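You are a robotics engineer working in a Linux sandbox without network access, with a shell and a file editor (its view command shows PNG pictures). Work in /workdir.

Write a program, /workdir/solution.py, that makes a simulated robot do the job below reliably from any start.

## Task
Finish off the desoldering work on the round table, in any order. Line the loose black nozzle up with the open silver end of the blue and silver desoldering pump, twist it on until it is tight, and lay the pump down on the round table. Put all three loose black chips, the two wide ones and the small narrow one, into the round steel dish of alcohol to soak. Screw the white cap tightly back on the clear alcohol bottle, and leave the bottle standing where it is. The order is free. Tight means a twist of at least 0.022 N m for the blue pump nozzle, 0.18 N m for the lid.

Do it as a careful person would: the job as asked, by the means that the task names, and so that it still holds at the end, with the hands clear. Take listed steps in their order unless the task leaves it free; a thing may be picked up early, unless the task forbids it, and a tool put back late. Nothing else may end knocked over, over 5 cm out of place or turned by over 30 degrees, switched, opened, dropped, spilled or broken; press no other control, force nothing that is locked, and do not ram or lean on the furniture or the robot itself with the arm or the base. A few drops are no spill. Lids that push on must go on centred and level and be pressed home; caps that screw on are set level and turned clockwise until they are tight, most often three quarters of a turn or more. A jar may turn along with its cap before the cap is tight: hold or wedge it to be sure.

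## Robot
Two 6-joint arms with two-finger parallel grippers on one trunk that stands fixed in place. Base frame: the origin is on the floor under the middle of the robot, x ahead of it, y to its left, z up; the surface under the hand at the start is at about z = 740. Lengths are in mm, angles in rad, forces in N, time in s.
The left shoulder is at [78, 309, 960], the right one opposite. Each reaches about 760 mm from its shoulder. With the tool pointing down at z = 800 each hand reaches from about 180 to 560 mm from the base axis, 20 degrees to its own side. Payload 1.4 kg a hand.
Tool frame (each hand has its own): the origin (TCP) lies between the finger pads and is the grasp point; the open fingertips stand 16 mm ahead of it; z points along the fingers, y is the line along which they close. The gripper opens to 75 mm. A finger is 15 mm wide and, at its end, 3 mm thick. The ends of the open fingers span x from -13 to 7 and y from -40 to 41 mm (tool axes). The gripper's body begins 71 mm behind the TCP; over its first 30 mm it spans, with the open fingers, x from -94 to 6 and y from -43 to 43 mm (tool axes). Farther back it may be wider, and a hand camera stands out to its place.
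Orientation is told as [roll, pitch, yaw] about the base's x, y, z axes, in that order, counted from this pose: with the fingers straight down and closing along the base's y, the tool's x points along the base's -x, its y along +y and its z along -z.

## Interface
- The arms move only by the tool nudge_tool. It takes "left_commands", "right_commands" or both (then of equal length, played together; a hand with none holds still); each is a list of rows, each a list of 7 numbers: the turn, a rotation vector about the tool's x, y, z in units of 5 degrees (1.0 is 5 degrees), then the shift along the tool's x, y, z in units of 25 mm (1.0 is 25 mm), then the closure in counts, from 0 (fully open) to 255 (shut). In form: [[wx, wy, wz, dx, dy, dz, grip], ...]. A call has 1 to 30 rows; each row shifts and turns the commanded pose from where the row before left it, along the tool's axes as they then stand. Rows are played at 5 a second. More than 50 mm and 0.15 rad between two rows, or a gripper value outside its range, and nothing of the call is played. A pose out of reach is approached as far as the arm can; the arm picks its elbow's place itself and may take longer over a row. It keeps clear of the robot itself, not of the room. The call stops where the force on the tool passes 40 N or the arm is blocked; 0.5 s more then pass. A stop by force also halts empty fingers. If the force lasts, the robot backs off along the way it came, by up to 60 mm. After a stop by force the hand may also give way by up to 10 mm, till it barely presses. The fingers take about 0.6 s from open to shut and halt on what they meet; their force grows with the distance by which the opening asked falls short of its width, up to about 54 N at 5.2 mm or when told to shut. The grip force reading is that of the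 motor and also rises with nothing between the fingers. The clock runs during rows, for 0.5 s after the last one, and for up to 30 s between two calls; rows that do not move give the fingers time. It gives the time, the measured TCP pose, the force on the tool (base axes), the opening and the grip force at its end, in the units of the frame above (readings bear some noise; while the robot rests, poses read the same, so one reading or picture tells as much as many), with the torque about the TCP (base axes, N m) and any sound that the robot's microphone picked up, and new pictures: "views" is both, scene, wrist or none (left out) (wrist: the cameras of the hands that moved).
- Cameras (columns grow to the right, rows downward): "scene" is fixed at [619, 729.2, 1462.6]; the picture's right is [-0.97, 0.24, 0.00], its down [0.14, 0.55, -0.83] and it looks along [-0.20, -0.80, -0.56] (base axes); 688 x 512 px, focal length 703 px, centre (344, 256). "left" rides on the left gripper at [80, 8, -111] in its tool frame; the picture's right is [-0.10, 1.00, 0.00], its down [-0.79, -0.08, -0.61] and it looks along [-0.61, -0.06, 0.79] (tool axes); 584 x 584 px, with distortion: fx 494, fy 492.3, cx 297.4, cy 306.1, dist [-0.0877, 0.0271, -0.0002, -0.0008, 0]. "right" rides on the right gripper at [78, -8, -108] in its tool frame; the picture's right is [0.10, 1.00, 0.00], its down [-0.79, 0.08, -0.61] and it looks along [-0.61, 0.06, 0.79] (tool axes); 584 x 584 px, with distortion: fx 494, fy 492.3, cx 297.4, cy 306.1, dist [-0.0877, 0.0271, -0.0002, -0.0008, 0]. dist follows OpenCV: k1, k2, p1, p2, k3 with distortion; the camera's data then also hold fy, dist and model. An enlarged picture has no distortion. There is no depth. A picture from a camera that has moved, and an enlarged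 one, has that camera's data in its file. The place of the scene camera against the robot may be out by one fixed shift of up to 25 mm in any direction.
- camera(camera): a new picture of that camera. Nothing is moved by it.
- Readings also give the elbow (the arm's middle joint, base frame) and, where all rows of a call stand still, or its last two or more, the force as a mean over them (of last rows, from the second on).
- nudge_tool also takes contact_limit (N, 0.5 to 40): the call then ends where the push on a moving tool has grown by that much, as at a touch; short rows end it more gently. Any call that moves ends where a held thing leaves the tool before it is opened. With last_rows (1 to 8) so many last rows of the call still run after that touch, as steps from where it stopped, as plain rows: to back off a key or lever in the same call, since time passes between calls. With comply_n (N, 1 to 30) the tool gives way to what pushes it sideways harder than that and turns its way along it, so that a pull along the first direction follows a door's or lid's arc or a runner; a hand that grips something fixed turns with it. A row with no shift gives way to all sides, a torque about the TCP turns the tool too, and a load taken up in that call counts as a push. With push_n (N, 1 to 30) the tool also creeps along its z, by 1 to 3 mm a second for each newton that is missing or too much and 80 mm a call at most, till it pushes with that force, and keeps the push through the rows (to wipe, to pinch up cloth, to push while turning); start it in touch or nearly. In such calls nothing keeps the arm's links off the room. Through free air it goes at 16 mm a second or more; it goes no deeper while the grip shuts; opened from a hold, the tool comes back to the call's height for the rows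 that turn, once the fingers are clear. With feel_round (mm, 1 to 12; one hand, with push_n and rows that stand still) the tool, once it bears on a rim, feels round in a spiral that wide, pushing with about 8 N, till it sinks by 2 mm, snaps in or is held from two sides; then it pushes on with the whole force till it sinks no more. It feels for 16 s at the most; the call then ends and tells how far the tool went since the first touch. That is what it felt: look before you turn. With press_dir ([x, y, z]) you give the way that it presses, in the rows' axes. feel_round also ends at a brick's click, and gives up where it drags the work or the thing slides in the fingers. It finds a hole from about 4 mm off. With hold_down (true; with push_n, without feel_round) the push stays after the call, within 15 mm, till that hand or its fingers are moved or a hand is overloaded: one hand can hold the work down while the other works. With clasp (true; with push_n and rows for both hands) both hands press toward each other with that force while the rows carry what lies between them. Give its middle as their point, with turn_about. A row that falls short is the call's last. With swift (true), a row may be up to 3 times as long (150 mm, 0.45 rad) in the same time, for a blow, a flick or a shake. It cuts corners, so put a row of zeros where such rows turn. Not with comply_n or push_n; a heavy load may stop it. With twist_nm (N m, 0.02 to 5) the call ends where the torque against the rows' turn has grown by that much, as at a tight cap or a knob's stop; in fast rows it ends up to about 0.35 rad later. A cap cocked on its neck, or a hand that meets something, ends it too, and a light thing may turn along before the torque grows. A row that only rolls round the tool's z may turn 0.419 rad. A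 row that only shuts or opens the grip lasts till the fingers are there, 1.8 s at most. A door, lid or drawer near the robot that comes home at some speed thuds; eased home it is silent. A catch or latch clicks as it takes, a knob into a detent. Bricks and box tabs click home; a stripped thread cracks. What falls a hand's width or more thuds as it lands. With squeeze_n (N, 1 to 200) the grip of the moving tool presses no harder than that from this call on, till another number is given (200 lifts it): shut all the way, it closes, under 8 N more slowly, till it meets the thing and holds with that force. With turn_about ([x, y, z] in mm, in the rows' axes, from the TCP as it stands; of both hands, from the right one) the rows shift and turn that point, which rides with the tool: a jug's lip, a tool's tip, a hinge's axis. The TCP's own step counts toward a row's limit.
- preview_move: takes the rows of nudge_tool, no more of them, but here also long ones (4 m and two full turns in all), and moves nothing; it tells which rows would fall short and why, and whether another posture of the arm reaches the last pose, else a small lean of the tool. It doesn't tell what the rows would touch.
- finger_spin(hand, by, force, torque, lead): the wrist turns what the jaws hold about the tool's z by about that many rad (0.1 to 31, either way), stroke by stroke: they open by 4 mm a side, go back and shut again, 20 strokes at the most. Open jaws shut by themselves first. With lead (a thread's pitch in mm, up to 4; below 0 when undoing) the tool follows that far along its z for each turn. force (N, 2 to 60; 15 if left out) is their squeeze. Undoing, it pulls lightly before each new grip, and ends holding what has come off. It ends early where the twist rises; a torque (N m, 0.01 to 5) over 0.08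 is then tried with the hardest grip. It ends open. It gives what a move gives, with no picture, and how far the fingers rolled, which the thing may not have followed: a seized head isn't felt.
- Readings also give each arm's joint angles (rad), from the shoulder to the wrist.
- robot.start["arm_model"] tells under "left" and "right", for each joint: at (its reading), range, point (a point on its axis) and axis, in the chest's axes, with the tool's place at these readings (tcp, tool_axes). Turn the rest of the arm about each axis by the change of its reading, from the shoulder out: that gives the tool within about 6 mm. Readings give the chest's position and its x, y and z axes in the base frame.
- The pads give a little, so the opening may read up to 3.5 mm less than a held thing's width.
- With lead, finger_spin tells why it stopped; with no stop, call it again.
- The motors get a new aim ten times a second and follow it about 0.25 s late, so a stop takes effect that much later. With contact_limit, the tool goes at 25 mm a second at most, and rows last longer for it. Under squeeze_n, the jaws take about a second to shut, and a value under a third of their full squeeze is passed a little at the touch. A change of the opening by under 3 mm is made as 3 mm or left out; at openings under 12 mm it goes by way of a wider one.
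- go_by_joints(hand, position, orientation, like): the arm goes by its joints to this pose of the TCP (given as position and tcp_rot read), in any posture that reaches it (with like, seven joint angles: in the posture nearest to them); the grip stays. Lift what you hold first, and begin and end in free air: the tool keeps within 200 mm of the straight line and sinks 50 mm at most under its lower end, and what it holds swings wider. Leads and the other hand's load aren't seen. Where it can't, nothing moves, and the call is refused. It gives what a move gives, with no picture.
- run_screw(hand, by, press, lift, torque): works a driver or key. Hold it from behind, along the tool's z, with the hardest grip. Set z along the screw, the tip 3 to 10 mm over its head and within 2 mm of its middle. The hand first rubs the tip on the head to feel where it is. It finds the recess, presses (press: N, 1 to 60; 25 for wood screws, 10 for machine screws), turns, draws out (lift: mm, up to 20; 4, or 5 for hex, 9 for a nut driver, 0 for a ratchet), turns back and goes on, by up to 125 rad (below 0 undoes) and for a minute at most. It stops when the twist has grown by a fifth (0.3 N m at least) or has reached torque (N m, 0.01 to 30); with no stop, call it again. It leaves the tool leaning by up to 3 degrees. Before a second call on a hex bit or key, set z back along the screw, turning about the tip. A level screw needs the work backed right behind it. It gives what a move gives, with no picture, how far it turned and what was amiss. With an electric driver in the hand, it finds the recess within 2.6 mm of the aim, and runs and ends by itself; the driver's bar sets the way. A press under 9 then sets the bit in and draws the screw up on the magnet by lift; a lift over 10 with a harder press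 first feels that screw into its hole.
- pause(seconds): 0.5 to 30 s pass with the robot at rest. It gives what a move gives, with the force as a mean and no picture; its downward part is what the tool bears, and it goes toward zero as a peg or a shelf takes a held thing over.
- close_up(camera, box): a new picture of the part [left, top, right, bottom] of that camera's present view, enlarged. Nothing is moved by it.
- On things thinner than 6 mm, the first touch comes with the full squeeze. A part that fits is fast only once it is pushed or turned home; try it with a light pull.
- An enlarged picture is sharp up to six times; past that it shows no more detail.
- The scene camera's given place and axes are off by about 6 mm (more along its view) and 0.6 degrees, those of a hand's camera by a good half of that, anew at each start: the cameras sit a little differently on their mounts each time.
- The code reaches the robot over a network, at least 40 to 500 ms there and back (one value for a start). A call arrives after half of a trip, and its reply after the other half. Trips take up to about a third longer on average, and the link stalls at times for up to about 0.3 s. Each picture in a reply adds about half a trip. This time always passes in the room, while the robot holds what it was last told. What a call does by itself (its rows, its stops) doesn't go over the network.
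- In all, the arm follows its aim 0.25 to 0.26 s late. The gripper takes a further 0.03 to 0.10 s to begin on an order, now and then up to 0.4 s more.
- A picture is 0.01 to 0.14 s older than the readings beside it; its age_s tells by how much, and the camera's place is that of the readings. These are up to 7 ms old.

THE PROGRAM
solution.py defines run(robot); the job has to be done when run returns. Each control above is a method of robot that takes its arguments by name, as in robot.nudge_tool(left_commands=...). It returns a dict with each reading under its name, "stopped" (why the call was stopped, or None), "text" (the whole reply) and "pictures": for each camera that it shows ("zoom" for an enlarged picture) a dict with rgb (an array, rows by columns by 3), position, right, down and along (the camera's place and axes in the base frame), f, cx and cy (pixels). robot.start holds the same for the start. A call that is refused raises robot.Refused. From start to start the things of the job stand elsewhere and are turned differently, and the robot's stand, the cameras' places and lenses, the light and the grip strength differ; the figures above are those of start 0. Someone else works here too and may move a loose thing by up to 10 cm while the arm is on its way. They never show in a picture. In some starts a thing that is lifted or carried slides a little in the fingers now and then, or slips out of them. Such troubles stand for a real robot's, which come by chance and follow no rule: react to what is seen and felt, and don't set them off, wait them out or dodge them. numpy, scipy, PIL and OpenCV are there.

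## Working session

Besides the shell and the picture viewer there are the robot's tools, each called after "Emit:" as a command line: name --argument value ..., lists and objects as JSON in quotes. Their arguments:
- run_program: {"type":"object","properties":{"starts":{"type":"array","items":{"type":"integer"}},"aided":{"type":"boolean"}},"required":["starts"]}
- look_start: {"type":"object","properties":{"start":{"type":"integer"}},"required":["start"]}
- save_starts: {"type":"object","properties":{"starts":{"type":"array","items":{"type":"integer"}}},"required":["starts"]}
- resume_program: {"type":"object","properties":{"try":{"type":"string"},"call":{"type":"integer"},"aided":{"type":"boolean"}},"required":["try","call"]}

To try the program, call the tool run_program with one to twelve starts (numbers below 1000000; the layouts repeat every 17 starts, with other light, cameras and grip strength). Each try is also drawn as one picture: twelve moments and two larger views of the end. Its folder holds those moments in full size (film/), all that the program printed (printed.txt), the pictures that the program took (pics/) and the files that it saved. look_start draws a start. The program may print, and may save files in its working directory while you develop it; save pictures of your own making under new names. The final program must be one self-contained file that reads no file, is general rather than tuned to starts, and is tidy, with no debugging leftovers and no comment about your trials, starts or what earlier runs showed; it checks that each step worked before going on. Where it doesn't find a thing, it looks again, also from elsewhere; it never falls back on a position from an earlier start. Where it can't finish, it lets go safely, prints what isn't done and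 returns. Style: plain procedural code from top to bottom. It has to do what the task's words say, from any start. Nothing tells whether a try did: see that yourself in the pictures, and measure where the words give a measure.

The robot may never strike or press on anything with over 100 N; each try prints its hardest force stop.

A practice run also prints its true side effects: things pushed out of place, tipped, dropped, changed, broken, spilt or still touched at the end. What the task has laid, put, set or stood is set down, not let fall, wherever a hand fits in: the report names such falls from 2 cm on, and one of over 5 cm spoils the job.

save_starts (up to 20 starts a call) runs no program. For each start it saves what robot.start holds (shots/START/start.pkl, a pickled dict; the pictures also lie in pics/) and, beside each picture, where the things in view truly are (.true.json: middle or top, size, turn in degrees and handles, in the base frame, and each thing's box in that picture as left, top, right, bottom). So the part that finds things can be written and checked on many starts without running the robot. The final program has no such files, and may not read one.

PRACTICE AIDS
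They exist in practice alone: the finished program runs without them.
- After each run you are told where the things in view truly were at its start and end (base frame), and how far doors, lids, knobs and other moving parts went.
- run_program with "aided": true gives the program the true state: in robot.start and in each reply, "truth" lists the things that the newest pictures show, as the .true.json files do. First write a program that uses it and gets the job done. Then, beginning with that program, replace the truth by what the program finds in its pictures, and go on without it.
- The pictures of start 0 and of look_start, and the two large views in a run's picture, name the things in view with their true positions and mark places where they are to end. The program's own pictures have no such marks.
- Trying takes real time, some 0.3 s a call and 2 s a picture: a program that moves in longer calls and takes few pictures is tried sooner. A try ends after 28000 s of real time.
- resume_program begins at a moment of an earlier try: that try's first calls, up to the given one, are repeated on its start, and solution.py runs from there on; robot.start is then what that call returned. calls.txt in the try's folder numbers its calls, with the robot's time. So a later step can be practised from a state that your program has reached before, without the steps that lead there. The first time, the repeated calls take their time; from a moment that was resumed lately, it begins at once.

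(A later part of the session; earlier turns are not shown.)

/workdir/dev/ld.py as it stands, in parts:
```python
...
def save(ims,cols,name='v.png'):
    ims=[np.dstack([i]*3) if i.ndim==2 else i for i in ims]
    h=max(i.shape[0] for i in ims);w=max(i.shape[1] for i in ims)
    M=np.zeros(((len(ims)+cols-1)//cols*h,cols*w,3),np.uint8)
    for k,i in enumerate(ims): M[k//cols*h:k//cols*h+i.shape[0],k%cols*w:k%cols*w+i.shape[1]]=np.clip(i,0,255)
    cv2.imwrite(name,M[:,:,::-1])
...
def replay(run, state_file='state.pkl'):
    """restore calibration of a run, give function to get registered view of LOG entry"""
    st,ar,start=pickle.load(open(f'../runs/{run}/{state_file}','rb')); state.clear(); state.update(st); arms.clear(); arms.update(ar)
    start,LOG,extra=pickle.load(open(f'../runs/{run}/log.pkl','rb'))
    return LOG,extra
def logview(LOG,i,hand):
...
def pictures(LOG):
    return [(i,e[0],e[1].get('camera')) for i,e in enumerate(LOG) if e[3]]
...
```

```bash
cd /workdir/dev/p; cat n_nozzle.py o_chips.py p_run.py y_log.py
```

```text
# ---------------------------------------------------------------- the nozzle

NOZZLE_LEAN = 0.19                 # with this lean the wrist alone turns the fingertips about the upright
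NOZZLE_TWIST = 0.05
NOZZLE_HOLD = hold_of(NOZZLE_LEAN, [1.5, 0, 18.5])


def upright_pose(hand, mouth, roll):
    """The pose in which a hand holds the pump upright with its silver end at a point."""
    rotation = attitude(bearing(hand, mouth) + roll, np.pi / 2)
    return mouth - rotation @ [PUMP_GRIP - PUMP_HALF, 0, 8], rotation


def holder_points():
    """Points all over a hand and the pump in it, in its tool frame."""
    return np.vstack([hand_points(35), list(product((-50, 0, 50, 115), (-12, 12), (-4, 20)))])


def plan_meeting(holder, turner):
    """Where the pump's mouth is to be held for the other hand, and the holder's roll."""
    points, options = holder_points(), []
    for x, y, roll in product(np.arange(300, 461, 20), np.arange(-160, 161, 20), (-0.3, 0.0, 0.3)):
        mouth = np.array([x, y, TABLE_Z + 212.0])
        reach = norm((mouth - arms[turner]["points"][0])[:2])
        position, rotation = upright_pose(holder, mouth, roll)
        if 300 < reach < 420 and posture(holder, position, rotation, 0.12) is not None:
            free = room(placed_at(points, position, rotation), obstacles())
            options.append((3 * max(40 - free, 0) + max(100 - edge_room(mouth), 0) + abs(reach - 360) / 5 + 10 * abs(roll), x, y, roll))
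    if not options:
        raise Trouble("there is no room to hold the pump upright")
    _, x, y, roll = min(options)
    return np.array([x, y, TABLE_Z + 212.0]), roll


def wait_aside(hand, begin, end):
    """Carry the nozzle to a place over the table that is well off the other hand's way between two poses."""
    holder = other_than(hand)
    way = np.linspace(posture(holder, *begin), posture(holder, *end), 8)
    swept = cKDTree(np.vstack([placed_at(holder_points(), *true_chain(holder, q)[:2]) for q in way])[:, :2])
    options = []
    for angle, inset, lean in product(np.arange(36) * np.pi / 18, (60, 40, 20, -40), (0.2, 0.4)):
        position = at_height(state["table"] + (TABLE_RADIUS - inset) * heading(angle), 90)
        rotation = attitude(bearing(hand, position), lean)
        points = placed_at(hand_and_load(hand), position, rotation)
        if posture(hand, position, rotation) is not None and room(points, obstacles()) > 15:
            options.append((4 * min(swept.query(points[:, :2])[0].min(), 65) + inset - 20 * lean, position, rotation))
    if not options:
        raise Trouble("there is no room to wait with the nozzle")
    travel(hand, *max(options, key=lambda option: option[0])[1:])


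def find_mouth(turner, mouth, yaws):
    """The middle and the axis of the upright pump's mouth, from three sides."""
    zooms = []
    for yaw in yaws:
        travel(turner, *aligned(NOZZLE_HOLD, yaw, mouth + 32 * UP))
        zooms.append(zoom_on(look(turner), mouth, 35))
    heights = mouth[2] - TABLE_Z + np.arange(-12, 13, 2.0)
    found = [(*find_rings(zooms, [(height, 9.5)], mouth, 12, 0.6), height) for height in heights]
    place, _, height = max(found, key=lambda entry: entry[1])
    mouth, axis, agree = fit_round(zooms, SHAPES["mouth"], at_height(place, height), UP, np.array([2, 2, 2, 0.1]))
    if agree < 0.55:
        raise Trouble("the pump's mouth was not found")
    return mouth, axis


def mouth_of(holder):
    """Where the mouth of the held pump is, and its axis, by the holder's readings."""
    position, rotation = tool_pose(holder)
    pump = arms[holder]["held"]
    return position + rotation @ pump["mouth"], rotation @ pump["bore"]


def note_mouth(holder, mouth, axis):
    position, rotation = tool_pose(holder)
    arms[holder]["held"].update(mouth=(mouth - position) @ rotation, bore=axis @ rotation)


def start_thread(holder, turner, nozzle, yaw):
    """Set the nozzle on the mouth and turn it until a light pull shows that the thread has taken."""
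    for depth in (3, 5, 5, 7):
        mouth, axis = mouth_of(holder)
        line(turner, *aligned(nozzle, yaw_of(turner), mouth + 20 * axis, axis))
        twist(turner, nozzle, mouth + 20 * axis, axis, yaw)
        view = look(turner)
        measure_hold(turner, view, nozzle, 1.0)
        mouth, axis, agree = fit_round([zoom_on(view, mouth, 35)], SHAPES["mouth"], mouth, axis, np.array([2, 2, 0.5, 0.02]))
        if agree < 0.5:
            raise Trouble("the pump's mouth is not where it was")
        note_mouth(holder, mouth, axis)
        line(turner, *aligned(nozzle, yaw, mouth + 5 * axis, axis), 5)
        settle(turner, *aligned(nozzle, yaw, mouth + 3 * axis, axis), 1.0)
        line(turner, *aligned(nozzle, yaw, mouth - depth * axis, axis), 2, touching=True)
        twist(turner, nozzle, mouth - depth * axis, axis, yaw - 1.4, NOZZLE_TWIST)
        line(turner, *aligned(nozzle, yaw_of(turner), mouth + 9 * axis, axis), 4, touching=True)
        if (foot_of(turner, nozzle) - mouth_of(holder)[0]) @ axis < 3.5:
            line(turner, *aligned(nozzle, yaw_of(turner), mouth, axis), 4, touching=True)
            return
    raise Trouble("the nozzle's thread does not take")


def grip_nozzle_on_pump(holder, turner, yaw):
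    """Bring the open fingers round the nozzle on the pump at a yaw, and shut them."""
    mouth, axis = mouth_of(holder)
    twist(turner, NOZZLE_HOLD, mouth + 3 * axis, axis, yaw)
    zoom = zoom_on(look(turner), mouth, 35)
    foot, axis, agree = fit_round([zoom], SHAPES["nozzle"], mouth, axis, np.array([2, 2, 0.5, 0.02]))
    if agree < 0.6:
        raise Trouble("the nozzle is not on the pump")
    settle(turner, *aligned(NOZZLE_HOLD, yaw, foot, axis), 1.0)
    set_grip(turner, 0, GRIPS["nozzle"][2])
    if abs(opening(turner) - GRIPS["nozzle"][0] + 0.7) > 2:
        raise Trouble("the fingers missed the nozzle on the pump")
    return foot, axis


def screw_on_nozzle():
    """Hold the pump upright in one hand and screw the nozzle on with the other, until a fresh grip cannot move it."""
    pump = thing_of("pump")
    way = best_way(pump, [(20 * abs(skew), (hand, np.pi + skew, 0.0)) for hand in HANDS for skew in (0, -0.12, 0.12, -0.24, 0.24)])
    holder, turner = way[0], other_than(way[0])
    mouth, roll = plan_meeting(holder, turner)
    upright = upright_pose(holder, mouth, roll)
    if on_table("nozzle"):
        pick_up(thing_of("nozzle"), best_way(thing_of("nozzle"), any_yaw(turner, NOZZLE_LEAN)))
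        wait_aside(turner, grasp_pose(pump, way), upright)
    pick_up(pump, way)
    travel(holder, *upright)
    settle(holder, *upright, 2.0, 3)
    first, last = stroke_range(turner, mouth, NOZZLE_LEAN)
    note_mouth(holder, *find_mouth(turner, mouth, np.linspace(last + 0.4, first, 3)))
    nozzle = arms[turner]["held"]
    if nozzle:
        start_thread(holder, turner, nozzle, first)
        arms[turner]["held"] = None
        twist(turner, nozzle, *mouth_of(holder), last, NOZZLE_TWIST)
    set_grip(turner, 40)
    for _ in range(int(10 / (first - last)) + 3):
        foot, axis = grip_nozzle_on_pump(holder, turner, first)
        tight = twist(turner, NOZZLE_HOLD, foot, axis, last, NOZZLE_TWIST) and yaw_of(turner) > first - SNUG
        set_grip(turner, 40)
        if tight:
            break
    draw_back(turner, 45)
    park(turner)
    set_down(holder)
    if not tight:
        raise Trouble("the nozzle did not get tight")
    state["sought"].remove("nozzle")


# ---------------------------------------------------------------- the chips

DISH_INNER = 41.0
DISH_FLOOR = 3.5
CHIP_OUTLINES = {"wide chip": (15.5, -17.5, 11.0), "narrow chip": (9.5, -4.0, 4.0)}    # half length, least and most y


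def chip_points(chip):
    half, low, high = CHIP_OUTLINES[chip["kind"]]
    along, across = heading(chip["yaw"]), heading(chip["yaw"] + np.pi / 2)
    return np.array([chip["place"] + x * along + y * across
                     for x, y in product(np.linspace(-half, half, 7), np.linspace(low, high, 7))])


def way_for_chip(chip, dish):
    """The best way to take a chip by its ends with a hand that also reaches the dish."""
    return best_way(chip, [(15 * abs(lean - 0.25) + 30 * abs(skew), (hand, yaw + skew, lean))
                           for hand, yaw, lean, skew in product(HANDS, (-np.pi / 2, np.pi / 2), (0.0, 0.25, 0.4, 0.55), (0, -0.25, 0.25))
                           if norm((dish["place"] - arms[hand]["points"][0])[:2]) < 490 + 170 * (lean + 0.15)])


def plan_release(hand, chip, dish):
    """A pose low in the dish, clear of its wall, from which the chip comes to lie beside the others.

    Also returns the patch that the chip will cover, counted from the middle of the dish.
    """
    wall = np.array([[*dish["place"][:2], DISH_INNER, *SIZES["dish"]]])
    in_hand = (chip_points(chip) - chip["place"]) @ grasp_pose(chip, chip["way"])[1] + chip["foot"]
    points = np.vstack([hand_points(chip["width"] + 6), in_hand])
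    soaking, others = cKDTree(state["soaking"]), obstacles(dish)
    spots = [np.zeros(3)] + [radius * heading(angle) for radius in (6, 11, 16, 20, 24) for angle in np.arange(18) * np.pi / 9]
    options = []
    for roll, lean in product(np.linspace(-1.9, 1.9, 15), (-0.1, 0.0, 0.1, 0.25, 0.4, 0.55)):
        rotation = attitude(bearing(hand, dish["place"]) + roll, lean)
        offsets, corners = points @ rotation.T, in_hand @ rotation.T
        middle = np.r_[corners.mean(0)[:2], corners[:, 2].min()]
        if posture(hand, at_height(dish["place"], 70) - middle, rotation, 0.15) is None:
            continue
        low = offsets[offsets[:, 2] < middle[2] + SIZES["dish"][1]]
        for spot in spots:
            patch = (spot + corners - middle)[:, :2]
            overlap = np.mean(soaking.query(patch)[0] < 4)
            for drop in (3.0, 7.0, 11.0):
                position = at_height(dish["place"] + spot, DISH_FLOOR + drop) - middle
                fall = drop + corners[:, 2].mean() - middle[2]
                cost = 40 * max(4 - room(position + low, wall), 0) + 80 * overlap + 0.04 * fall ** 2 - 0.7 * norm(spot)
                options.append((cost, position, rotation, patch))
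    for _, position, rotation, patch in sorted(options, key=lambda option: option[0]):
        if room(placed_at(points, position, rotation), others) > 8 and posture(hand, position + 65 * UP, rotation) is not None:
            return position, rotation, patch
    raise Trouble("the dish cannot be reached")


def check_in_dish(hand, dish, patch):
    """Look into the dish from above for something dark where a chip was let go."""
    go(hand, viewing_posture(hand, dish["place"], 0.0, 300, 0.3))
    grid = region(dish["place"], 30, 1.0, DISH_FLOOR + 4)
    grey = blur(top_view([prepare(look(hand))], grid).mean(2), 1.5)
    near = np.linalg.norm(grid[..., :2] - dish["place"][:2] - patch.mean(0), axis=2) < 12
    if not grey[near].min() < 0.7 * np.nanpercentile(grey, 80):
        raise Trouble("the chip is not seen in the dish")


def soak_chip(kind):
    """Take a chip off the table and let it go low in the dish."""
    chip, dish = thing_of(kind), thing_of("dish")
    way = way_for_chip(chip, dish)
    hand = way[0]
    pick_up(chip, way)
    position, rotation, patch = plan_release(hand, chip, dish)
    before = dish["place"]
    travel(hand, position + 65 * UP, rotation)
    sight(hand, dish)
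    position = position + dish["place"] - before
    settle(hand, position + 50 * UP, rotation, 1.5)
    line(hand, position + 25 * UP, rotation, 8)
    settle(hand, position + 20 * UP, rotation, 1.5, 2)
    line(hand, position + 4 * UP, rotation, 8, touching=True)
    line(hand, position - UP, rotation, 2, touching=True)
    check_arrival(hand, position, 12)
    let_go(hand, chip["width"] + 6)
    state["soaking"] = np.vstack([state["soaking"], patch])
    line(hand, position + 65 * UP, rotation, 10)
    check_in_dish(hand, dish, patch)
    state["sought"].remove(kind)


# ---------------------------------------------------------------- the whole job

def clear_hands():
    """Take both hands away, the upper one first, and set down whatever they hold."""
    lower, upper = sorted(HANDS, key=lambda hand: tool_pose(hand)[0][2])
    for hand in HANDS:
        if arms[hand]["grip"] == 255 and not arms[hand]["held"]:
            set_grip(hand, opening(hand) + 15)
    park(upper)
    for hand in (lower, upper):
        if arms[hand]["held"]:
            set_down(hand)
        park(hand)
        if arms[hand]["grip"]:
            set_grip(hand, 75)


def attempt(name, step):
    """Try a step a few times; after any trouble, clear the hands and look the table over anew."""
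    for _ in range(4):
        try:
            if state["unsure"]:
                clear_hands()
                find_all(look_over_table())
                state["unsure"] = False
            step()
            return True
        except (Trouble, state["robot"].Refused) as trouble:
            print(f"Could not {name}: {trouble}.")
            state["unsure"] = True
    print(f"Not done: {name}.")
    return False


def run(robot):
    state.update(sought=list(KINDS), soaking=np.zeros((0, 2)), unsure=False)
    find_all(survey(robot))
    for name, step in [("screw the cap on the bottle", close_bottle), ("soak one wide chip", lambda: soak_chip("wide chip")),
                       ("soak the other wide chip", lambda: soak_chip("wide chip")),
                       ("soak the narrow chip", lambda: soak_chip("narrow chip")),
                       ("screw the nozzle on the pump", screw_on_nozzle)]:
        if attempt(name, step):
            attempt("take the hands away", clear_hands)
    attempt("take the hands away", clear_hands)


import os, pickle, time, sys, traceback
np.set_printoptions(precision=1, suppress=True, linewidth=200)
LOG = []; TRACE=open('trace.txt','w'); FITS=[]
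def note(*a):
    print(f"[{len(LOG)} {state['readings'].get('time_s')}]",*a,file=TRACE,flush=True)
_call = call
def call(name, **a):
    r = _call(name, **a)
    LOG.append((name, a, {k: v for k, v in r.items() if k != 'pictures'}, r.get('pictures')))
    if r.get('stopped'): note('STOP',r['stopped'][:90])
    for l in r['text'].split('\n'):
        if 'sound' in l or 'hear' in l: note('SOUND',l)
    return r
def dump(extra=None):
    pickle.dump((state['robot'].start, LOG, extra), open('log.pkl', 'wb'))
def tr(*names):
    return [(t['name'][-8:],t.get('centre'),t.get('yaw'),t.get('tilt')) for t in state['readings'].get('truth',[]) if any(t['name'].endswith(n) for n in names)]
def say(tag,hand):
    r=state['readings']; p,R=tool_pose(hand)
    note(tag,p,'F',r[hand+'_force'],r[hand+'_moment'],'w',r[hand+'_grip_width'])
def snap(middle,reach=70): return scene_close_up(np.array(middle,float),reach)
def keep(name='state.pkl'):
    pickle.dump(({k:v for k,v in state.items() if k!='robot'},arms,state['robot'].start),open(name,'wb'))
def restore(robot,path):
    st,ar,start=pickle.load(open(path,'rb')); state.update(st); arms.update(ar); state['robot']=robot; state['readings'].update(robot.start)
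def short(x):
    if isinstance(x,dict): return (x.get('kind'),short(x.get('place')),short(x.get('yaw')),short(x.get('score'))) if 'kind' in x else 'view'
    if isinstance(x,np.ndarray): return str(np.round(x,2 if np.abs(x).max()<=1 else 1).tolist()).replace(' ','') if x.size<=6 else 'M'
    if isinstance(x,(float,np.floating)): return round(float(x),2)
    if isinstance(x,(list,tuple)): return [short(i) for i in x] if len(x)<5 else '...'
    return x
def watch(name,after=None,args=True):
    f=globals()[name]
    def g(*a,**k):
        try: r=f(*a,**k)
        except Exception as e: note(name,'RAISED',repr(e)[:150]); raise
        more=after(r,*a,**k) if after else ''
        if more!='SKIP': note(name,*(str(short(i)).replace("'",'') for i in (a if args else ())),'->',str(short(r)).replace("'",''),more)
        return r
    globals()[name]=g
def fitlog(r,views,shape,origin,axis,spread,*a,**k):
    FITS.append((len(LOG),[{k:v for k,v in w.items() if k not in('tone','free','points','pixels')} for w in views],shape,origin,axis,spread,r)); return f'{shape[0]} d={short(r[0]-origin)}'
watch('fit_round',fitlog,False)
watch('find',lambda r,*a,**k:'',False); watch('refine_flat',lambda r,v,t,*a,**k:f"d={short(r['place']-t['place'])} dyaw={r['yaw']-t['yaw']:.2f}" if len(v)==1 else 'SKIP',False); watch('best_way'); watch('plan_capping',args=False); watch('plan_meeting'); watch('set_down'); watch('stroke_range')
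watch('pick_up',lambda r,t,w:f"w={t['width']} foot={short(t['foot'])}")
watch('twist',lambda r,h,*a,**k:f"{short(list(a[3:]))} F={state['readings'][h+'_force']} Mz={state['readings'][h+'_moment'][2]} off={short(foot_of(h,a[0])-a[1])} yaw={yaw_of(h):.2f} {tr('nozzle','g pump') if a[0]['lean']<.3 else tr('lid','bottle')}" if len(a)>4 else 'SKIP',False)
watch('seat_cap',lambda r,h,c,b,*a:short(foot_of(h,c)-b['place']),False); watch('start_thread',args=False); watch('plan_release',args=False)
watch('plan_tightening',lambda r,b:short([r[0],r[1],r[2]['lean'],r[3:]]),False)
watch('check_in_dish',lambda r,*a:tr('chip','dish'),False); watch('wait_aside',lambda r,h,*a:short(tool_pose(h)[0]),False)
_look=look
def look(hand):
    v=_look(hand)
    if 'points' not in v: note('unregistered',hand)
    return v
_hand_view=hand_view
_play=play
def play(hand,path,touching=False,**o):
    if 'twist_nm' in o and 'truth' in state['robot'].start: o['views']='wrist'
    return _play(hand,path,touching,**o)
_find_all=find_all
def find_all(views):
    _find_all(views)
    if not os.path.exists('state.pkl'): keep()
_run=run
def run(robot):
    try: _run(robot)
    except Exception: note(traceback.format_exc()); raise
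    finally: dump(FITS)
_line=line
def line(hand,position,rotation=None,step=15.0,touching=False):
    before=tool_pose(hand)[0]
    _line(hand,position,rotation,step,touching)
    if touching:
        h=arms[hand]['held']; R=tool_pose(hand)[1]
        note('touch',hand,h and h['kind'],'from',short(before-position),'miss',short(tool_pose(hand)[0]-position),'foot',h and short(foot_of(hand,h)),'F',state['readings'][hand+'_force'])
```

```bash
cd /workdir/dev; ls; ls ../tries 2>/dev/null | tail; ls -d ../*/ | head -30; cat tr.sh; cat fake.py; cat ld.py
```

```text
build.sh
bv.pkl
cal
calls.py
e1.py
e2.py
e3.py
fake.py
joints.py
kin.py
ld.py
lib0.py
m0.png
m1.png
m2.png
map10.png
map2.png
map4.png
mont.py
p
reg.py
reg10.pkl
reg2.pkl
reg4.pkl
sol.py
summ.py
t1.py
t10.py
t11.py
t12.py
t13.py
t14.py
t15.py
t16.py
t17.py
t18.py
t19.py
t2.py
t20.py
t21.py
t22.py
t23.py
t24.py
t25.py
t26.py
t27.py
t28.py
t29.py
t3.py
t30.py
t31.py
t32.py
t33.py
t34.py
t35.py
t36.py
t37.py
t38.py
t39.py
t4.py
t40.py
t41.py
t42.py
t43.py
t44.py
t45.py
t46.py
t47.py
t5.py
t6.py
t7.py
t8.py
t9.py
tr.sh
two.pkl
undefined.py
v.png
vis0.py
x1.py
x10.py
x11.py
x12.py
x13.py
x2.py
x3.py
x4.py
x5.py
x6.py
x7.py
x8.py
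x9.py
../dev/
../pics/
../runs/
../shots/
../start0/
#!/bin/bash
# tr.sh run [pattern] : compact trace
sed -e 's/\[-\?0\.0,-\?0\.0,1\.0\], //' -e 's/,740\.0\]/]/g' -e 's/,-\?0\.0\]/]/g' -e "s/salvaged//; s/'//g" -e 's/ -> None//' /workdir/runs/$1/trace.txt | grep -E "${2:-.}" | cut -c1-${3:-200}
from ld import *
NAMES={'wash dish':'dish','alcohol bottle':'bottle','lid':'cap','blue desoldering pump':'pump','blue pump nozzle':'nozzle','salvaged KVM3618T driver chip':'wide chip','salvaged KVM3618 driver chip':'wide chip','logic chip':'narrow chip'}
def fake(s,run='022_start18'):
    st,ar,start=pickle.load(open(f'../runs/{run}/state.pkl','rb')); state.clear(); state.update(st); arms.clear(); arms.update(ar)
    T=truth(s)
    state['table']=at_height(T['round table']['top'],0)
    state['things']=[dict(kind=k,place=at_height(T[n]['centre'],0),yaw=np.radians(T[n]['yaw']+(90 if k=='pump' else 0)) if k in('pump','wide chip','narrow chip') else 0.0,score=1) for n,k in NAMES.items()]
    state['clutter']=cKDTree(np.array([[0,0.]]))
    state['soaking']=np.zeros((0,2))
def fake_hold(thing,way):
    position,rotation=grasp_pose(thing,way)
    thing.update(way=way,lean=way[2],width=GRIPS[thing['kind']][0]-.7,points=(body_points(thing)-position)@rotation,foot=(thing['place']-position)@rotation,axis=UP@rotation)
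    state['things']=[o for o in state['things'] if o is not thing]
    arms[way[0]]['held']=thing
from sol import *
import sol,pickle,json,sys,time,os,glob
np.set_printoptions(precision=2,suppress=True,linewidth=200)
def load(s):
    st,ar,sv,pl=pickle.load(open(f'cal/{s}.pkl','rb'))
    state.clear();state.update(st);arms.clear();arms.update(ar)
    return sv,pl
def truth(s):
    return {t['name']:t for t in json.load(open(f'../shots/{s%17}/pics/000_scene.true.json'))['things']}
STARTS=sorted(int(f[4:-4]) for f in glob.glob('cal/*.pkl'))
def save(ims,cols,name='v.png'):
    ims=[np.dstack([i]*3) if i.ndim==2 else i for i in ims]
    h=max(i.shape[0] for i in ims);w=max(i.shape[1] for i in ims)
    M=np.zeros(((len(ims)+cols-1)//cols*h,cols*w,3),np.uint8)
    for k,i in enumerate(ims): M[k//cols*h:k//cols*h+i.shape[0],k%cols*w:k%cols*w+i.shape[1]]=np.clip(i,0,255)
    cv2.imwrite(name,M[:,:,::-1])
def loadp(s):
    sv,pl=load(s)
    a,b=[prepare(v) for v in sv[1:]],[prepare(dict(v,width=75)) for v in pl]
    state['table']=find_rings(a+b,[(0,283)],state['table'],45,2.0)[0]
    return a,b
def replay(run, state_file='state.pkl'):
    """restore calibration of a run, give function to get registered view of LOG entry"""
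    st,ar,start=pickle.load(open(f'../runs/{run}/{state_file}','rb')); state.clear(); state.update(st); arms.clear(); arms.update(ar)
    start,LOG,extra=pickle.load(open(f'../runs/{run}/log.pkl','rb'))
    return LOG,extra
def logview(LOG,i,hand):
    name,a,r,pics=LOG[i]
    rd={}
    for e in LOG[:i+1]: rd.update(e[2])
    state['readings']=rd
    v=make_view(list(pics.values())[0])
    if hand=='scene': return dict(v,C=state['scene']['C'],R=state['scene']['R'])
    arms[hand]['fix']=(np.zeros(3),np.zeros(3))
    return dict(v,**camera_pose(hand,*tool_pose(hand)),hand=hand,q=read_joints(hand),width=opening(hand))
def pictures(LOG):
    return [(i,e[0],e[1].get('camera')) for i,e in enumerate(LOG) if e[3]]
def draw(v,origin,axis,shape,scale=1,reach=None,gain=1):
    im=cv2.resize(np.clip(v['rgb']*float(gain),0,255).astype(np.uint8),None,fx=scale,fy=scale,interpolation=cv2.INTER_CUBIC)
    P,D=outline(v,origin,axis,shape)
    for p in project(v,P): cv2.circle(im,tuple(int(c) for c in np.round(((p+.5)*scale-.5)*16)),16,(255,0,0),-1,cv2.LINE_AA,4)
    if reach:
        for p in find_edges(v,P,D,reach)[0]: cv2.circle(im,tuple(int(c) for c in np.round(((p+.5)*scale-.5)*16)),12,(0,255,0),-1,cv2.LINE_AA,4)
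    return im
def toned(v):
    t=(v['rgb']/np.percentile(v['rgb'].reshape(-1,3),70,axis=0)).astype(np.float32); return dict(v,tone=t,free=np.ones(t.shape[:2],np.float32))
```

```bash
cd /workdir/dev; ls ../runs | tail -8; ./tr.sh 024_start27 "" 170 | head -90
```

```text
022_start31
023_start18
024_start19
024_start20
024_start21
024_start25
024_start27
024_start30
[27 44.9] find -> (dish, [542.4,-33.0], 0.0, 0.69) 
[27 44.9] find -> (bottle, [457.4,201.1], 0.0, 0.53) 
[27 44.9] find -> (cap, [356.4,117.5], 0.0, 0.83) 
[27 44.9] find -> (pump, [452.4,72.1], 0.67, 0.73) 
[27 44.9] find -> (nozzle, [403.0,-35.3], 0.0, 0.95) 
[27 44.9] find -> (wide chip, [458.0,-102.3], 1.65, 0.89) 
[27 44.9] find -> (wide chip, [513.9,-152.9], 0.18, 0.84) 
[27 44.9] find -> (narrow chip, [475.6,-7.0], 0.38, 0.91) 
[27 44.9] stroke_range left [457.4,201.1,872.5] 0.19 -> [1.62, -2.24] 
[27 44.9] plan_capping -> [left, 0.19, -0.88] 
[27 44.9] best_way (cap, [356.4,117.5], 0.0, 0.83) ... -> [left, 5.76, 0.19] 
[32 64.3] fit_round -> [[356.7,117.4], 0.92] (far, 13.6, 15.5) d=[0.26,-0.1]
[36 67.4] fit_round -> [[356.6,117.4], 0.96] (far, 13.6, 15.5) d=[-0.06,0.07]
[38 69.9] touch left None from [-0.7,-0.4,3.3] miss [0.81,0.53,-0.99] foot None F [-1.6, -0.1, 2.7]
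[40 73.1] pick_up (cap, [356.6,117.4], 0.0, 0.83) [left, 5.76, 0.19] w=26.9 foot=[3.6,0.0,17.6]
[45 80.2] fit_round -> [[457.3,201.4], 0.76] (whole, 24.85, 70.1) d=[-0.13,0.28]
[46 80.2] fit_round -> [[2.7,-0.2,17.8], [-0.19,0.0,-0.98], 1.0] (far, 13.6, 15.5) d=[-0.84,-0.2,0.26]
[49 82.7] fit_round -> [[457.2,201.4], 0.72] (whole, 24.85, 70.1) d=[-0.04,-0.02]
[50 82.7] fit_round -> [[2.8,-0.2,17.8], [-0.2,0.0,-0.98], 0.98] (far, 13.6, 15.5) d=[0.04,-0.03,-0.02]
[52 86.0] touch left cap from [-0.4,-0.1,9.1] miss [-0.5,0.3,4.3] foot [456.7,201.6,870.8] F [3.0, -0.9, 4.1]
[56 90.6] touch left cap from [-0.2,0.2,9.5] miss [-1.0,-0.7,4.3] foot [456.2,200.7,870.8] F [0.2, 0.1, 3.0]
[64 98.7] touch left cap from [0.7,0.4,10.1] miss [2.1,-1.6,4.3] foot [459.4,199.8,870.8] F [5.2, -1.6, 6.3]
[68 100.7] fit_round -> [[457.2,201.4], 0.73] (whole, 24.85, 70.1) d=[-0.05,0.08]
[69 100.7] fit_round -> [[2.8,-0.2,17.8], [-0.2,0.0,-0.98], 1.0] (far, 13.6, 15.5) d=[0.01,-0.0,-0.01]
[75 107.3] touch left cap from [0.0,-0.6,8.5] miss [0.4,0.2,4.3] foot [457.6,201.7,870.8] F [1.9, -0.2, 1.8]
[83 115.2] touch left cap from [0.2,-0.3,9.6] miss [0.1,-0.21,0.42] foot [457.1,201.2,866.9] F [0.5, 0.4, 2.3]
[84 116.7] touch left cap from [0.1,-0.2,6.9] miss [-0.2,-0.1,1.5] foot [456.8,201.2,861.5] F [0.7, 0.2, 4.1]
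[84 116.7] seat_cap [-0.3,-0.2,121.5]
[89 125.9] plan_tightening -> ... [left, 1.49, 1.3, [1.83, 0.5]]
[92 131.4] fit_round -> [[457.3,201.9], 0.64] (whole, 24.85, 70.1) d=[0.13,0.51]
[102 146.0] fit_round -> [[458.3,199.9,863.0], [0.01,0.02,1.0], 0.97] (sides, 13.8, 2, 14) d=[1.0,-2.1,1.0]
[105 148.7] fit_round -> [[458.3,200.4,861.7], [0.01,-0.01,1.0], 0.79] (sides, 13.8, 2, 14) d=[-0.1,0.5,-1.3]
[108 155.4] twist -> False [0.5, 0.33] F=[-5.9, -9.2, 3.6] Mz=0.09 off=[0.4,-1.4,1.2] yaw=0.50 [(l bottle, [466.0, 187.0, 807.0], 113.0, 1), (lid, [467.0, 187.0, 871.0], 
[113 160.3] fit_round -> [[459.6,200.9,861.0], [0.01,-0.01,1.0], 0.79] (sides, 13.8, 2, 14) d=[1.3,0.4,-0.8]
[120 169.9] twist -> False [0.5, 0.33] F=[-3.7, -7.3, 2.1] Mz=0.09 off=[-2.6,-1.9,-1.6] yaw=0.50 [(l bottle, [466.0, 187.0, 807.0], 112.0, 0), (lid, [466.0, 186.0, 870.0]
[125 175.0] fit_round -> [[458.9,200.0,860.6], [0.01,-0.02,1.0], 0.78] (sides, 13.8, 2, 14) d=[-0.7,-0.83,-0.35]
[132 184.8] twist -> False [0.5, 0.33] F=[-5.4, -7.2, 1.6] Mz=0.09 off=[-3.0,-1.2,-1.6] yaw=0.51 [(l bottle, [465.0, 186.0, 807.0], 112.0, 0), (lid, [465.0, 186.0, 869.0]
[137 190.0] fit_round -> [[457.4,200.3,860.0], [0.01,-0.01,1.0], 0.78] (sides, 13.8, 2, 14) d=[-1.5,0.2,-0.6]
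[144 199.6] STOP stopped in row 8 (right hand): the torque grew by the amount asked; the commanded pose is 
[144 199.6] twist -> True [0.5, 0.33] F=[-1.1, -1.5, 0.1] Mz=-0.1 off=[-1.6,0.3,0.7] yaw=1.08 [(l bottle, [465.0, 187.0, 807.0], 111.0, 1), (lid, [464.0, 187.0, 869.0], 2
[149 203.7] fit_round -> [[457.1,201.0,860.1], [0.01,-0.01,1.0], 0.78] (sides, 13.8, 2, 14) d=[-0.28,0.7,0.07]
[153 208.7] STOP stopped in row 2 (right hand): the torque grew by the amount asked; the commanded pose is 
[153 208.7] twist -> True [0.5, 0.33] F=[-3.1, -2.7, -0.2] Mz=-0.11 off=[-1.5,0.3,1.7] yaw=1.80 [(l bottle, [464.0, 186.0, 808.0], 110.0, 2), (lid, [462.0, 187.0, 870.0],
[161 228.1] best_way (wide chip, [458.0,-102.3], 1.65, 0.89) ... -> [right, -1.57, 0.25] 
[164 232.8] refine_flat -> (wide chip, [458.1,-102.2], 1.65, 0.86) d=[0.07,0.14] dyaw=0.00
[172 240.8] touch right None from [-0.9,0.4,2.3] miss [2.0,0.1,1.2] foot None F [0.5, 0.2, 1.7]
[174 244.5] pick_up (wide chip, [458.0,-102.3], 1.65, 0.89) [right, -1.57, 0.25] w=30.1 foot=[3.0,0.0,17.9]
[174 244.5] plan_release -> [[547.5,-24.3,770.6], M, M] 
[177 251.2] find -> (dish, [542.6,-33.3], 0.0, 0.64) 
[186 260.3] touch right wide chip from [-0.5,0.3,13.8] miss [2.1,-0.3,3.3] foot [553.2,-19.0,761.0] F [-5.9, -2.4, 2.0]
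[187 262.0] touch right wide chip from [2.1,-0.3,8.3] miss [2.0,1.2,4.5] foot [553.2,-17.3,757.3] F [-0.5, 0.3, 1.6]
[191 267.1] check_in_dish [(ver chip, [553.0, -34.0, 746.0], 142.0, 0), (ash dish, [543.0, -50.0, 763.0], 130.0, 0), (ver chip, [511.0, -172.0, 742.0], 9.0, 0), (gic chip
[193 272.3] best_way (wide chip, [513.9,-152.9], 0.18, 0.84) ... -> [right, 1.57, 0.25] 
[196 279.2] refine_flat -> (wide chip, [514.1,-152.4], 0.18, 0.72) d=[0.2,0.51] dyaw=0.00
[206 289.3] touch right None from [-2.4,-0.3,1.6] miss [2.1,0.9,2.4] foot None F [-4.3, -2.5, 1.5]
[208 293.0] pick_up (wide chip, [513.9,-152.9], 0.18, 0.84) [right, 1.57, 0.25] w=30.1 foot=[3.7,0.2,20.2]
[208 293.0] plan_release -> [[533.4,-41.3,777.2], M, M] 
[211 300.5] find -> (dish, [542.7,-32.8], 0.0, 0.68) 
[217 307.5] touch right wide chip from [-2.0,-0.4,13.9] miss [2.2,-0.2,3.1] foot [538.9,-37.8,764.2] F [5.0, 2.6, 1.2]
[218 309.1] touch right wide chip from [2.2,-0.2,8.1] miss [0.9,1.6,1.8] foot [537.6,-36.0,757.9] F [1.0, -0.5, 2.0]
[222 314.5] check_in_dish [(ver chip, [554.0, -34.0, 746.0], 142.0, 0), (ash dish, [543.0, -50.0, 763.0], 130.0, 0), (ver chip, [534.0, -56.0, 748.0], -45.0, 9), (gic chi
[224 319.6] best_way RAISED Trouble(the narrow chip cannot be reached)
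[248 366.7] find -> (dish, [542.6,-32.6], 0.0, 0.71) 
[248 366.7] find -> (bottle, [458.6,200.5], 0.0, 0.46) 
[248 366.7] find -> (pump, [452.4,72.2], 0.67, 0.73) 
[248 366.7] find -> (nozzle, [403.0,-35.6], 0.0, 0.97) 
[248 366.7] find -> (narrow chip, [475.6,-6.8], 0.38, 0.92) 
[248 366.7] best_way RAISED Trouble(the narrow chip cannot be reached)
[272 424.0] find -> (dish, [542.7,-32.6], 0.0, 0.7) 
[272 424.0] find -> (bottle, [458.7,200.5], 0.0, 0.47) 
[272 424.0] find -> (pump, [452.4,72.2], 0.67, 0.73) 
[272 424.0] find -> (nozzle, [403.0,-35.6], 0.0, 0.95) 
[272 424.0] find -> (narrow chip, [475.7,-6.9], 0.4, 0.92) 
[272 424.0] best_way (narrow chip, [475.7,-6.9], 0.4, 0.92) ... -> [left, -1.32, 0.55] 
[276 442.7] refine_flat -> (narrow chip, [476.2,-7.9], 0.4, 0.88) d=[0.51,-0.94] dyaw=0.00
[283 449.8] touch left None from [-1.1,-0.3,3.0] miss [0.35,0.31,0.45] foot None F [-2.4, 1.3, 2.3]
[285 453.3] pick_up (narrow chip, [475.7,-6.9], 0.4, 0.92) [left, -1.32, 0.55] w=19.5 foot=[5.4,0.0,17.1]
[285 453.3] plan_release -> [[552.2,-39.6,771.9], M, M] 
[289 460.9] find -> (dish, [542.6,-32.2], 0.0, 0.7) 
[298 469.9] touch left narrow chip from [0.3,1.1,12.7] miss [0.7,-2.1,7.0] foot [555.7,-44.7,765.5] F [-6.7, 5.2, 1.1]
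[299 472.0] touch left narrow chip from [0.7,-2.1,12.0] miss [2.7,-0.5,7.2] foot [557.7,-43.1,760.7] F [1.4, -1.6, 0.8]
[303 477.2] check_in_dish [(ver chip, [554.0, -34.0, 746.0], 142.0, 0), (ash dish, [543.0, -50.0, 763.0], 130.0, 0), (ver chip, [533.0, -57.0, 746.0], -43.0, 0), (gic chi
[305 482.6] best_way (pump, [452.4,72.2], 0.67, 0.73) ... -> [left, 3.14, 0.0] 
[305 482.6] plan_meeting left right -> [[420.0,-100.0,952.0], 0.3] 
[305 482.6] best_way (nozzle, [403.0,-35.6], 0.0, 0.95) ... -> [right, 0.52, 0.19] 
[309 488.2] fit_round -> [[403.6,-36.2], 0.95] (near, 9.84, 0) d=[0.57,-0.63]
[314 492.4] fit_round -> [[403.8,-36.1], 0.95] (near, 9.84, 0) d=[0.16,0.13]
[317 496.0] touch right None from [-0.5,-0.7,2.7] miss [1.4,1.5,1.7] foot None F [-1.8, 0.0, 1.2]
[319 499.4] pick_up (nozzle, [403.8,-36.1], 0.0, 0.95) [right, 0.52, 0.19] w=19.7 foot=[2.3,0.0,17.8]
[321 507.4] wait_aside [551.1,-205.3,831.3]
```

```bash
cd /workdir/dev; ./tr.sh 024_start19 "narrow|RAISED|touch" 190 | head -50; cat ../runs/024_start19/printed.txt
```

```text
[27 44.9] find -> (narrow chip, [375.3,6.2], 0.97, 0.95) 
[39 70.1] touch left None from [-0.6,-0.1,2.0] miss [1.4,-0.5,-0.4] foot None F [-2.3, 1.1, 1.1]
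[55 88.0] touch left cap from [0.5,-0.5,9.2] miss [0.6,-0.2,4.4] foot [389.7,203.9,870.9] F [-1.2, -0.6, 2.6]
[60 93.2] touch left cap from [0.2,0.4,9.3] miss [1.4,-1.4,4.4] foot [390.6,202.8,870.9] F [3.2, -1.8, 5.1]
[66 99.2] touch left cap from [-0.8,0.0,8.9] miss [1.5,-0.5,4.4] foot [390.8,203.7,870.9] F [1.1, 0.8, 4.3]
[78 108.7] touch left cap from [0.2,0.2,8.3] miss [0.2,-1.8,1.4] foot [388.7,202.9,867.9] F [-0.6, 1.7, 1.2]
[79 110.2] touch left cap from [0.2,-1.8,7.9] miss [1.1,0.0,0.6] foot [389.8,204.8,860.6] F [0.6, -2.0, 1.2]
[161 225.4] touch right None from [1.0,0.3,2.4] miss [-0.4,-1.4,-1.0] foot None F [-3.1, -0.5, 1.7]
[172 242.2] touch right wide chip from [-1.1,-0.2,15.0] miss [-0.24,0.04,0.81] foot [465.9,-77.5,757.0] F [0.8, 0.2, 1.8]
[173 243.4] touch right wide chip from [-0.2,0.0,5.8] miss [0.4,0.9,1.5] foot [466.6,-76.7,752.6] F [0.5, -0.5, 1.0]
[190 266.9] touch right None from [-0.6,-0.7,2.4] miss [0.9,0.1,1.1] foot None F [-2.4, -1.2, 1.3]
[202 284.2] touch right wide chip from [1.3,-1.4,14.3] miss [0.1,1.2,1.0] foot [485.1,-93.0,758.7] F [-3.0, -3.1, 1.6]
[203 285.6] touch right wide chip from [0.1,1.2,6.0] miss [0.83,-1.0,0.71] foot [485.8,-95.2,753.5] F [1.6, 0.5, 0.4]
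[209 296.3] best_way (narrow chip, [375.3,6.2], 0.97, 0.95) ... -> [right, -1.57, 0.0] 
[212 301.5] refine_flat -> (narrow chip, [375.8,6.0], 0.97, 0.92) d=[0.48,-0.2] dyaw=0.00
[217 306.8] touch right None from [0.1,0.1,3.3] miss [0.46,-0.64,0.27] foot None F [0.5, 0.9, 0.9]
[218 309.4] pick_up RAISED Trouble(the fingers missed the narrow chip)
[246 361.5] find -> (narrow chip, [416.8,-41.2], 0.52, 0.93) 
[246 361.5] best_way (narrow chip, [416.8,-41.2], 0.52, 0.93) ... -> [right, 1.57, 0.0] 
[250 379.8] refine_flat -> (narrow chip, [416.8,-40.9], 0.48, 0.95) d=[-0.03,0.27] dyaw=-0.04
[255 385.1] touch right None from [0.0,0.2,2.8] miss [0.4,-1.7,-0.1] foot None F [2.9, 4.4, -0.6]
[257 388.7] pick_up (narrow chip, [416.8,-41.2], 0.52, 0.93) [right, 1.57, 0.0] w=18.5 foot=[-1.4,0.0,16.7]
[268 404.2] touch right narrow chip from [0.2,-0.3,15.8] miss [0.12,0.91,0.84] foot [487.3,-65.6,761.4] F [-0.4, -0.5, 1.7]
[269 405.4] touch right narrow chip from [0.1,0.9,5.8] miss [0.0,-0.1,1.6] foot [487.2,-66.6,757.2] F [0.4, 0.4, 2.4]
[287 428.2] touch right None from [0.8,0.4,3.7] miss [0.66,0.43,-0.73] foot None F [-0.1, -0.8, 0.1]
[300 456.8] touch left None from [0.6,-0.0,3.8] miss [0.1,0.6,1.3] foot None F [0.8, -0.2, 1.7]
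[334 520.6] touch right nozzle from [0.8,0.9,5.9] miss [0.0,0.2,1.8] foot [397.8,-161.1,951.7] F [4.3, 2.2, 3.0]
[336 526.9] touch right nozzle from [-0.8,-0.8,-9.8] miss [-0.8,0.4,-4.7] foot [396.4,-160.5,957.2] F [-4.6, -2.2, -3.7]
[337 527.9] touch right nozzle from [-1.0,0.8,4.3] miss [-0.7,-0.9,2.8] foot [397.0,-162.1,955.7] F [5.4, 2.5, 2.7]
[361 578.7] touch left pump from [0.5,2.1,10.8] miss [0.7,0.7,5.5] foot [340.8,33.0,742.8] F [-4.1, 5.4, 6.1]
[401 664.7] touch left None from [-0.3,0.2,3.5] miss [0.34,-0.25,-0.98] foot None F [-2.6, 4.7, 1.6]
[446 756.1] touch left pump from [1.1,-0.9,8.6] miss [0.1,0.2,4.8] foot [340.6,33.9,742.7] F [-0.8, 0.8, 2.4]
[488 844.0] touch left None from [0.3,0.6,2.6] miss [-1.4,0.1,0.6] foot None F [-1.4, 2.9, 2.6]
[529 934.0] touch left pump from [-0.4,-0.6,9.8] miss [1.0,-0.2,2.2] foot [343.2,35.8,740.3] F [1.3, -1.0, 2.3]
[573 1024.3] touch left None from [-0.8,0.2,2.6] miss [0.3,-0.9,2.3] foot None F [-1.1, 2.6, 1.9]
Could not soak the narrow chip: the fingers missed the narrow chip.
Could not screw the nozzle on the pump: the fingers missed the nozzle on the pump.
Could not screw the nozzle on the pump: the fingers missed the nozzle on the pump.
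Could not screw the nozzle on the pump: the fingers missed the nozzle on the pump.
Could not screw the nozzle on the pump: the pump slipped out of the left hand.
Not done: screw the nozzle on the pump.
```

```bash
cd /workdir/dev; ./tr.sh 024_start21 "RAISED|STOP|check_in|unreg|wait|plan_m|narrow" 210; cat ../runs/024_start21/printed.txt; cat joints.py
```

```text
[27 45.2] find -> (narrow chip, [419.9,-88.1], 0.71, 0.9) 
[128 186.5] STOP stopped in row 6 (right hand): the torque grew by the amount asked; the commanded pose is 
[135 193.8] STOP stopped in row 2 (right hand): the torque grew by the amount asked; the commanded pose is 
[167 253.9] check_in_dish [(ver chip, [474.0, -167.0, 746.0], 34.0, 0), (ash dish, [462.0, -148.0, 763.0], 52.0, 0), (ver chip, [492.0, -262.0, 742.0], -46.0, 0), (gic chip, [431.0, -86.0, 743.0], 40.0, 0)]
[198 302.5] check_in_dish [(ver chip, [474.0, -167.0, 746.0], 34.0, 2), (ash dish, [462.0, -148.0, 763.0], 52.0, 0), (ver chip, [454.0, -135.0, 746.0], -146.0, 0), (gic chip, [431.0, -86.0, 743.0], 40.0, 0)]
[200 307.3] best_way (narrow chip, [419.9,-88.1], 0.71, 0.9) ... -> [right, 1.57, 0.0] 
[203 315.1] refine_flat -> (narrow chip, [419.5,-88.1], 0.71, 0.94) d=[-0.31,0.04] dyaw=0.00
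[212 326.2] pick_up (narrow chip, [419.9,-88.1], 0.71, 0.9) [right, 1.57, 0.0] w=18.6 foot=[-0.5,0.0,16.5]
[220 342.2] touch right narrow chip from [0.8,-0.3,15.4] miss [-0.11,0.45,-0.93] foot [428.1,-158.4,754.0] F [-3.0, -0.9, 3.0]
[221 343.5] touch right narrow chip from [-0.1,0.4,4.1] miss [1.3,0.2,0.2] foot [429.6,-158.7,750.1] F [-1.7, -0.8, 1.1]
[225 349.5] check_in_dish RAISED Trouble(the chip is not seen in the dish)
[251 400.6] find -> (narrow chip, [767.0,85.5], 2.09, 0.68) 
[275 457.2] find -> (narrow chip, [767.2,85.6], 2.09, 0.68) 
[299 514.6] find -> (narrow chip, [767.2,85.6], 2.09, 0.68) 
[323 572.9] find -> (narrow chip, [767.2,85.5], 2.09, 0.68) 
[323 572.9] plan_meeting left right -> [[360.0,-160.0,952.0], 0.3] 
[341 611.9] wait_aside [553.6,-254.9,831.2]
[415 775.5] find -> (narrow chip, [767.3,85.5], 2.09, 0.68) 
[415 775.5] plan_meeting left right -> [[360.0,-160.0,952.0], 0.3] 
[434 815.8] wait_aside [558.4,-258.6,830.6]
[497 943.4] STOP stopped in row 24 (right hand): the torque grew by the amount asked; the commanded pose is
[506 956.5] STOP stopped in row 3 (right hand): the torque grew by the amount asked; the commanded pose is 
Could not soak the narrow chip: the chip is not seen in the dish.
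Could not soak the narrow chip: the narrow chip was not found.
Could not soak the narrow chip: the narrow chip was not found.
Could not soak the narrow chip: the narrow chip was not found.
Not done: soak the narrow chip.
Could not screw the nozzle on the pump: the right hand did not get where it was sent.
from ld import *
run,hand=sys.argv[1:3]; LOG,F=replay(run); rd={}
lo,hi=map(int,sys.argv[3].split('-'))
np.set_printoptions(precision=3,suppress=True,linewidth=200)
for i,(n,a,r,p) in enumerate(LOG):
    rd.update(r); state['readings']=rd
    if lo<=i<=hi and n=='nudge_tool' and hand+'_commands' in a:
        rows=np.array(a[hand+'_commands'])
        print(i,len(rows),read_joints(hand),tool_pose(hand)[0].round(1),'row shift',(rows[:,3:6].sum(0)*25).round(1),'turn',(rows[:,:3].sum(0)*5).round(1),[l[50:] for l in r['text'].split('\n') if 'out of reach' in l])
st=pickle.load(open(f'../runs/{run}/log.pkl','rb'))[0]
print(np.array(st['arm_model'][hand]['range']).T)
```

```bash
cd /workdir/dev; python3 joints.py 024_start21 right 338-356 | cut -c1-330; cat > t48.py <<'E'
from ld import *
LOG,F=replay('024_start21')
print([p for p in pictures(LOG) if 210<p[0]<228])
v=logview(LOG,224,'right')
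save([v['rgb']],1)
E
python3 t48.py
```

```text
338 5 [0.572 0.462 2.108 0.44  1.721 1.09 ] [ 321.  -119.5  776. ] row shift [ -8.1   5.8 -25.4] turn [-0.7 -0.6  0.1] []
339 3 [0.568 0.35  2.051 0.609 1.721 1.087] [ 321.3 -120.9  820.3] row shift [ -8.6   2.4 -42.9] turn [ 0. -0.  0.] []
340 19 [0.087 0.986 0.931 0.965 1.541 0.008] [ 553.6 -254.9  831.2] row shift [-242.1  -83.5   41.3] turn [ -5.2  -1.1 -34.6] []
[[-2.583 -1.536  0.     0.035 -1.536  0.035 -2.059]
 [ 3.019  2.059  0.     3.054  1.536  3.107  2.059]]
[(215, 'camera', 'right'), (224, 'camera', 'right')]
```

View /workdir/dev/v.png

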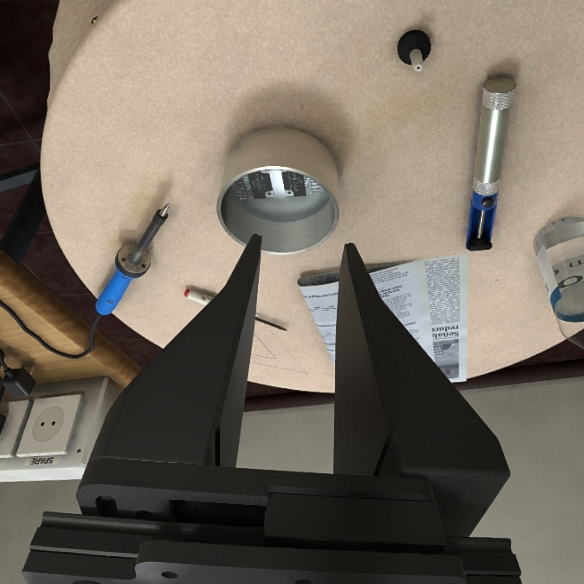

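```bash
cd /workdir/dev; python3 joints.py 024_start21 right 356-392 | cut -c1-420
```

```text
363 4 [0.085 1.2   0.46  1.369 1.544 0.01 ] [ 544.6 -257.4  847.7] row shift [ 44.6   0.4 -21.4] turn [ 0.3 17.4  0.7] []
364 23 [0.086 1.21  0.463 1.351 1.543 0.017] [ 547.1 -256.   841.8] row shift [ 154.5   16.7 -223.1] turn [ 6.1 -6.3 63.3] ['arm can: row 1 (row 1: joint 4 at its end (1 is at the shoulder); short by 9.0 mm and 0.017 rad)']
365 18 [0.302 0.465 1.193 1.511 1.67  1.098] [ 387.2 -178.   989.9] row shift [ 176.4   10.8 -190.2] turn [ 8.5 -5.9 62.6] ['arm can: row 15 (row 15: joint 4 at its end (1 is at the shoulder); short by 13.0 mm and 0.052 rad)']
366 3 [0.301 0.471 1.081 1.506 1.668 1.096] [ 409.  -171.2 1012.7] row shift [-17.5  26.9 -24.3] turn [-5.6 -2.6  0.6] ['arm can: row 3 (row 3: joint 4 at its end (1 is at the shoulder); short by 10.0 mm and 0.017 rad)']
367 18 [-0.519 -0.087  1.718  1.471  1.563 -0.013] [ 230.8 -400.7 1024.7] row shift [ -13.2 -286.9  -10.6] turn [ -1.5   4.  -17. ] []
368 2 [-0.517 -0.081  1.759  1.426  1.559 -0.016] [ 233.7 -401.2 1013.3] row shift [-2.3  3.2 15.8] turn [-0.4  0.7 -0.4] []
382 19 [0.571 0.351 2.063 0.601 1.712 1.084] [ 317.2 -120.6  817.5] row shift [ 88.7 295.9 175.8] turn [-1.  -9.1  2. ] []
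384 5 [0.566 0.471 2.133 0.401 1.715 1.09 ] [ 319.  -121.7  768.8] row shift [ 6.5 -2.5 49.8] turn [-0.4 -0.3  0.7] []
385 1 [0.571 0.487 2.132 0.383 1.713 1.086] [ 319.4 -119.5  764.4] row shift [2.5 3.7 3.1] turn [-0.6  0.  -1. ] []
386 5 [0.568 0.511 2.136 0.351 1.717 1.085] [ 321.4 -120.2  756.5] row shift [-0.5 -3.9 10.2] turn [ 0.5 -0.1  0.7] []
387 1 [0.568 0.511 2.135 0.338 1.712 1.093] [ 324.1 -117.1  756.9] row shift [0 0 0] turn [0 0 0] []
388 5 [0.57  0.337 2.063 0.596 1.72  1.087] [ 320.9 -120.2  821.5] row shift [-15.5  10.5 -70.8] turn [-1.3 -0.6 -0.3] []
389 12 [-0.526 -0.094  1.793  1.4    1.54  -0.02 ] [ 232.9 -399.2 1007.5] row shift [ -91.3 -294.8 -175.8] turn [ 2.1  8.7 -1.5] []
390 1 [-0.525 -0.093  1.791  1.401  1.54  -0.019] [ 233.2 -399.3 1007.8] row shift [0 0 0] turn [0 0 0] []
[[-2.583 -1.536  0.     0.035 -1.536  0.035 -2.059]
 [ 3.019  2.059  0.     3.054  1.536  3.107  2.059]]
```

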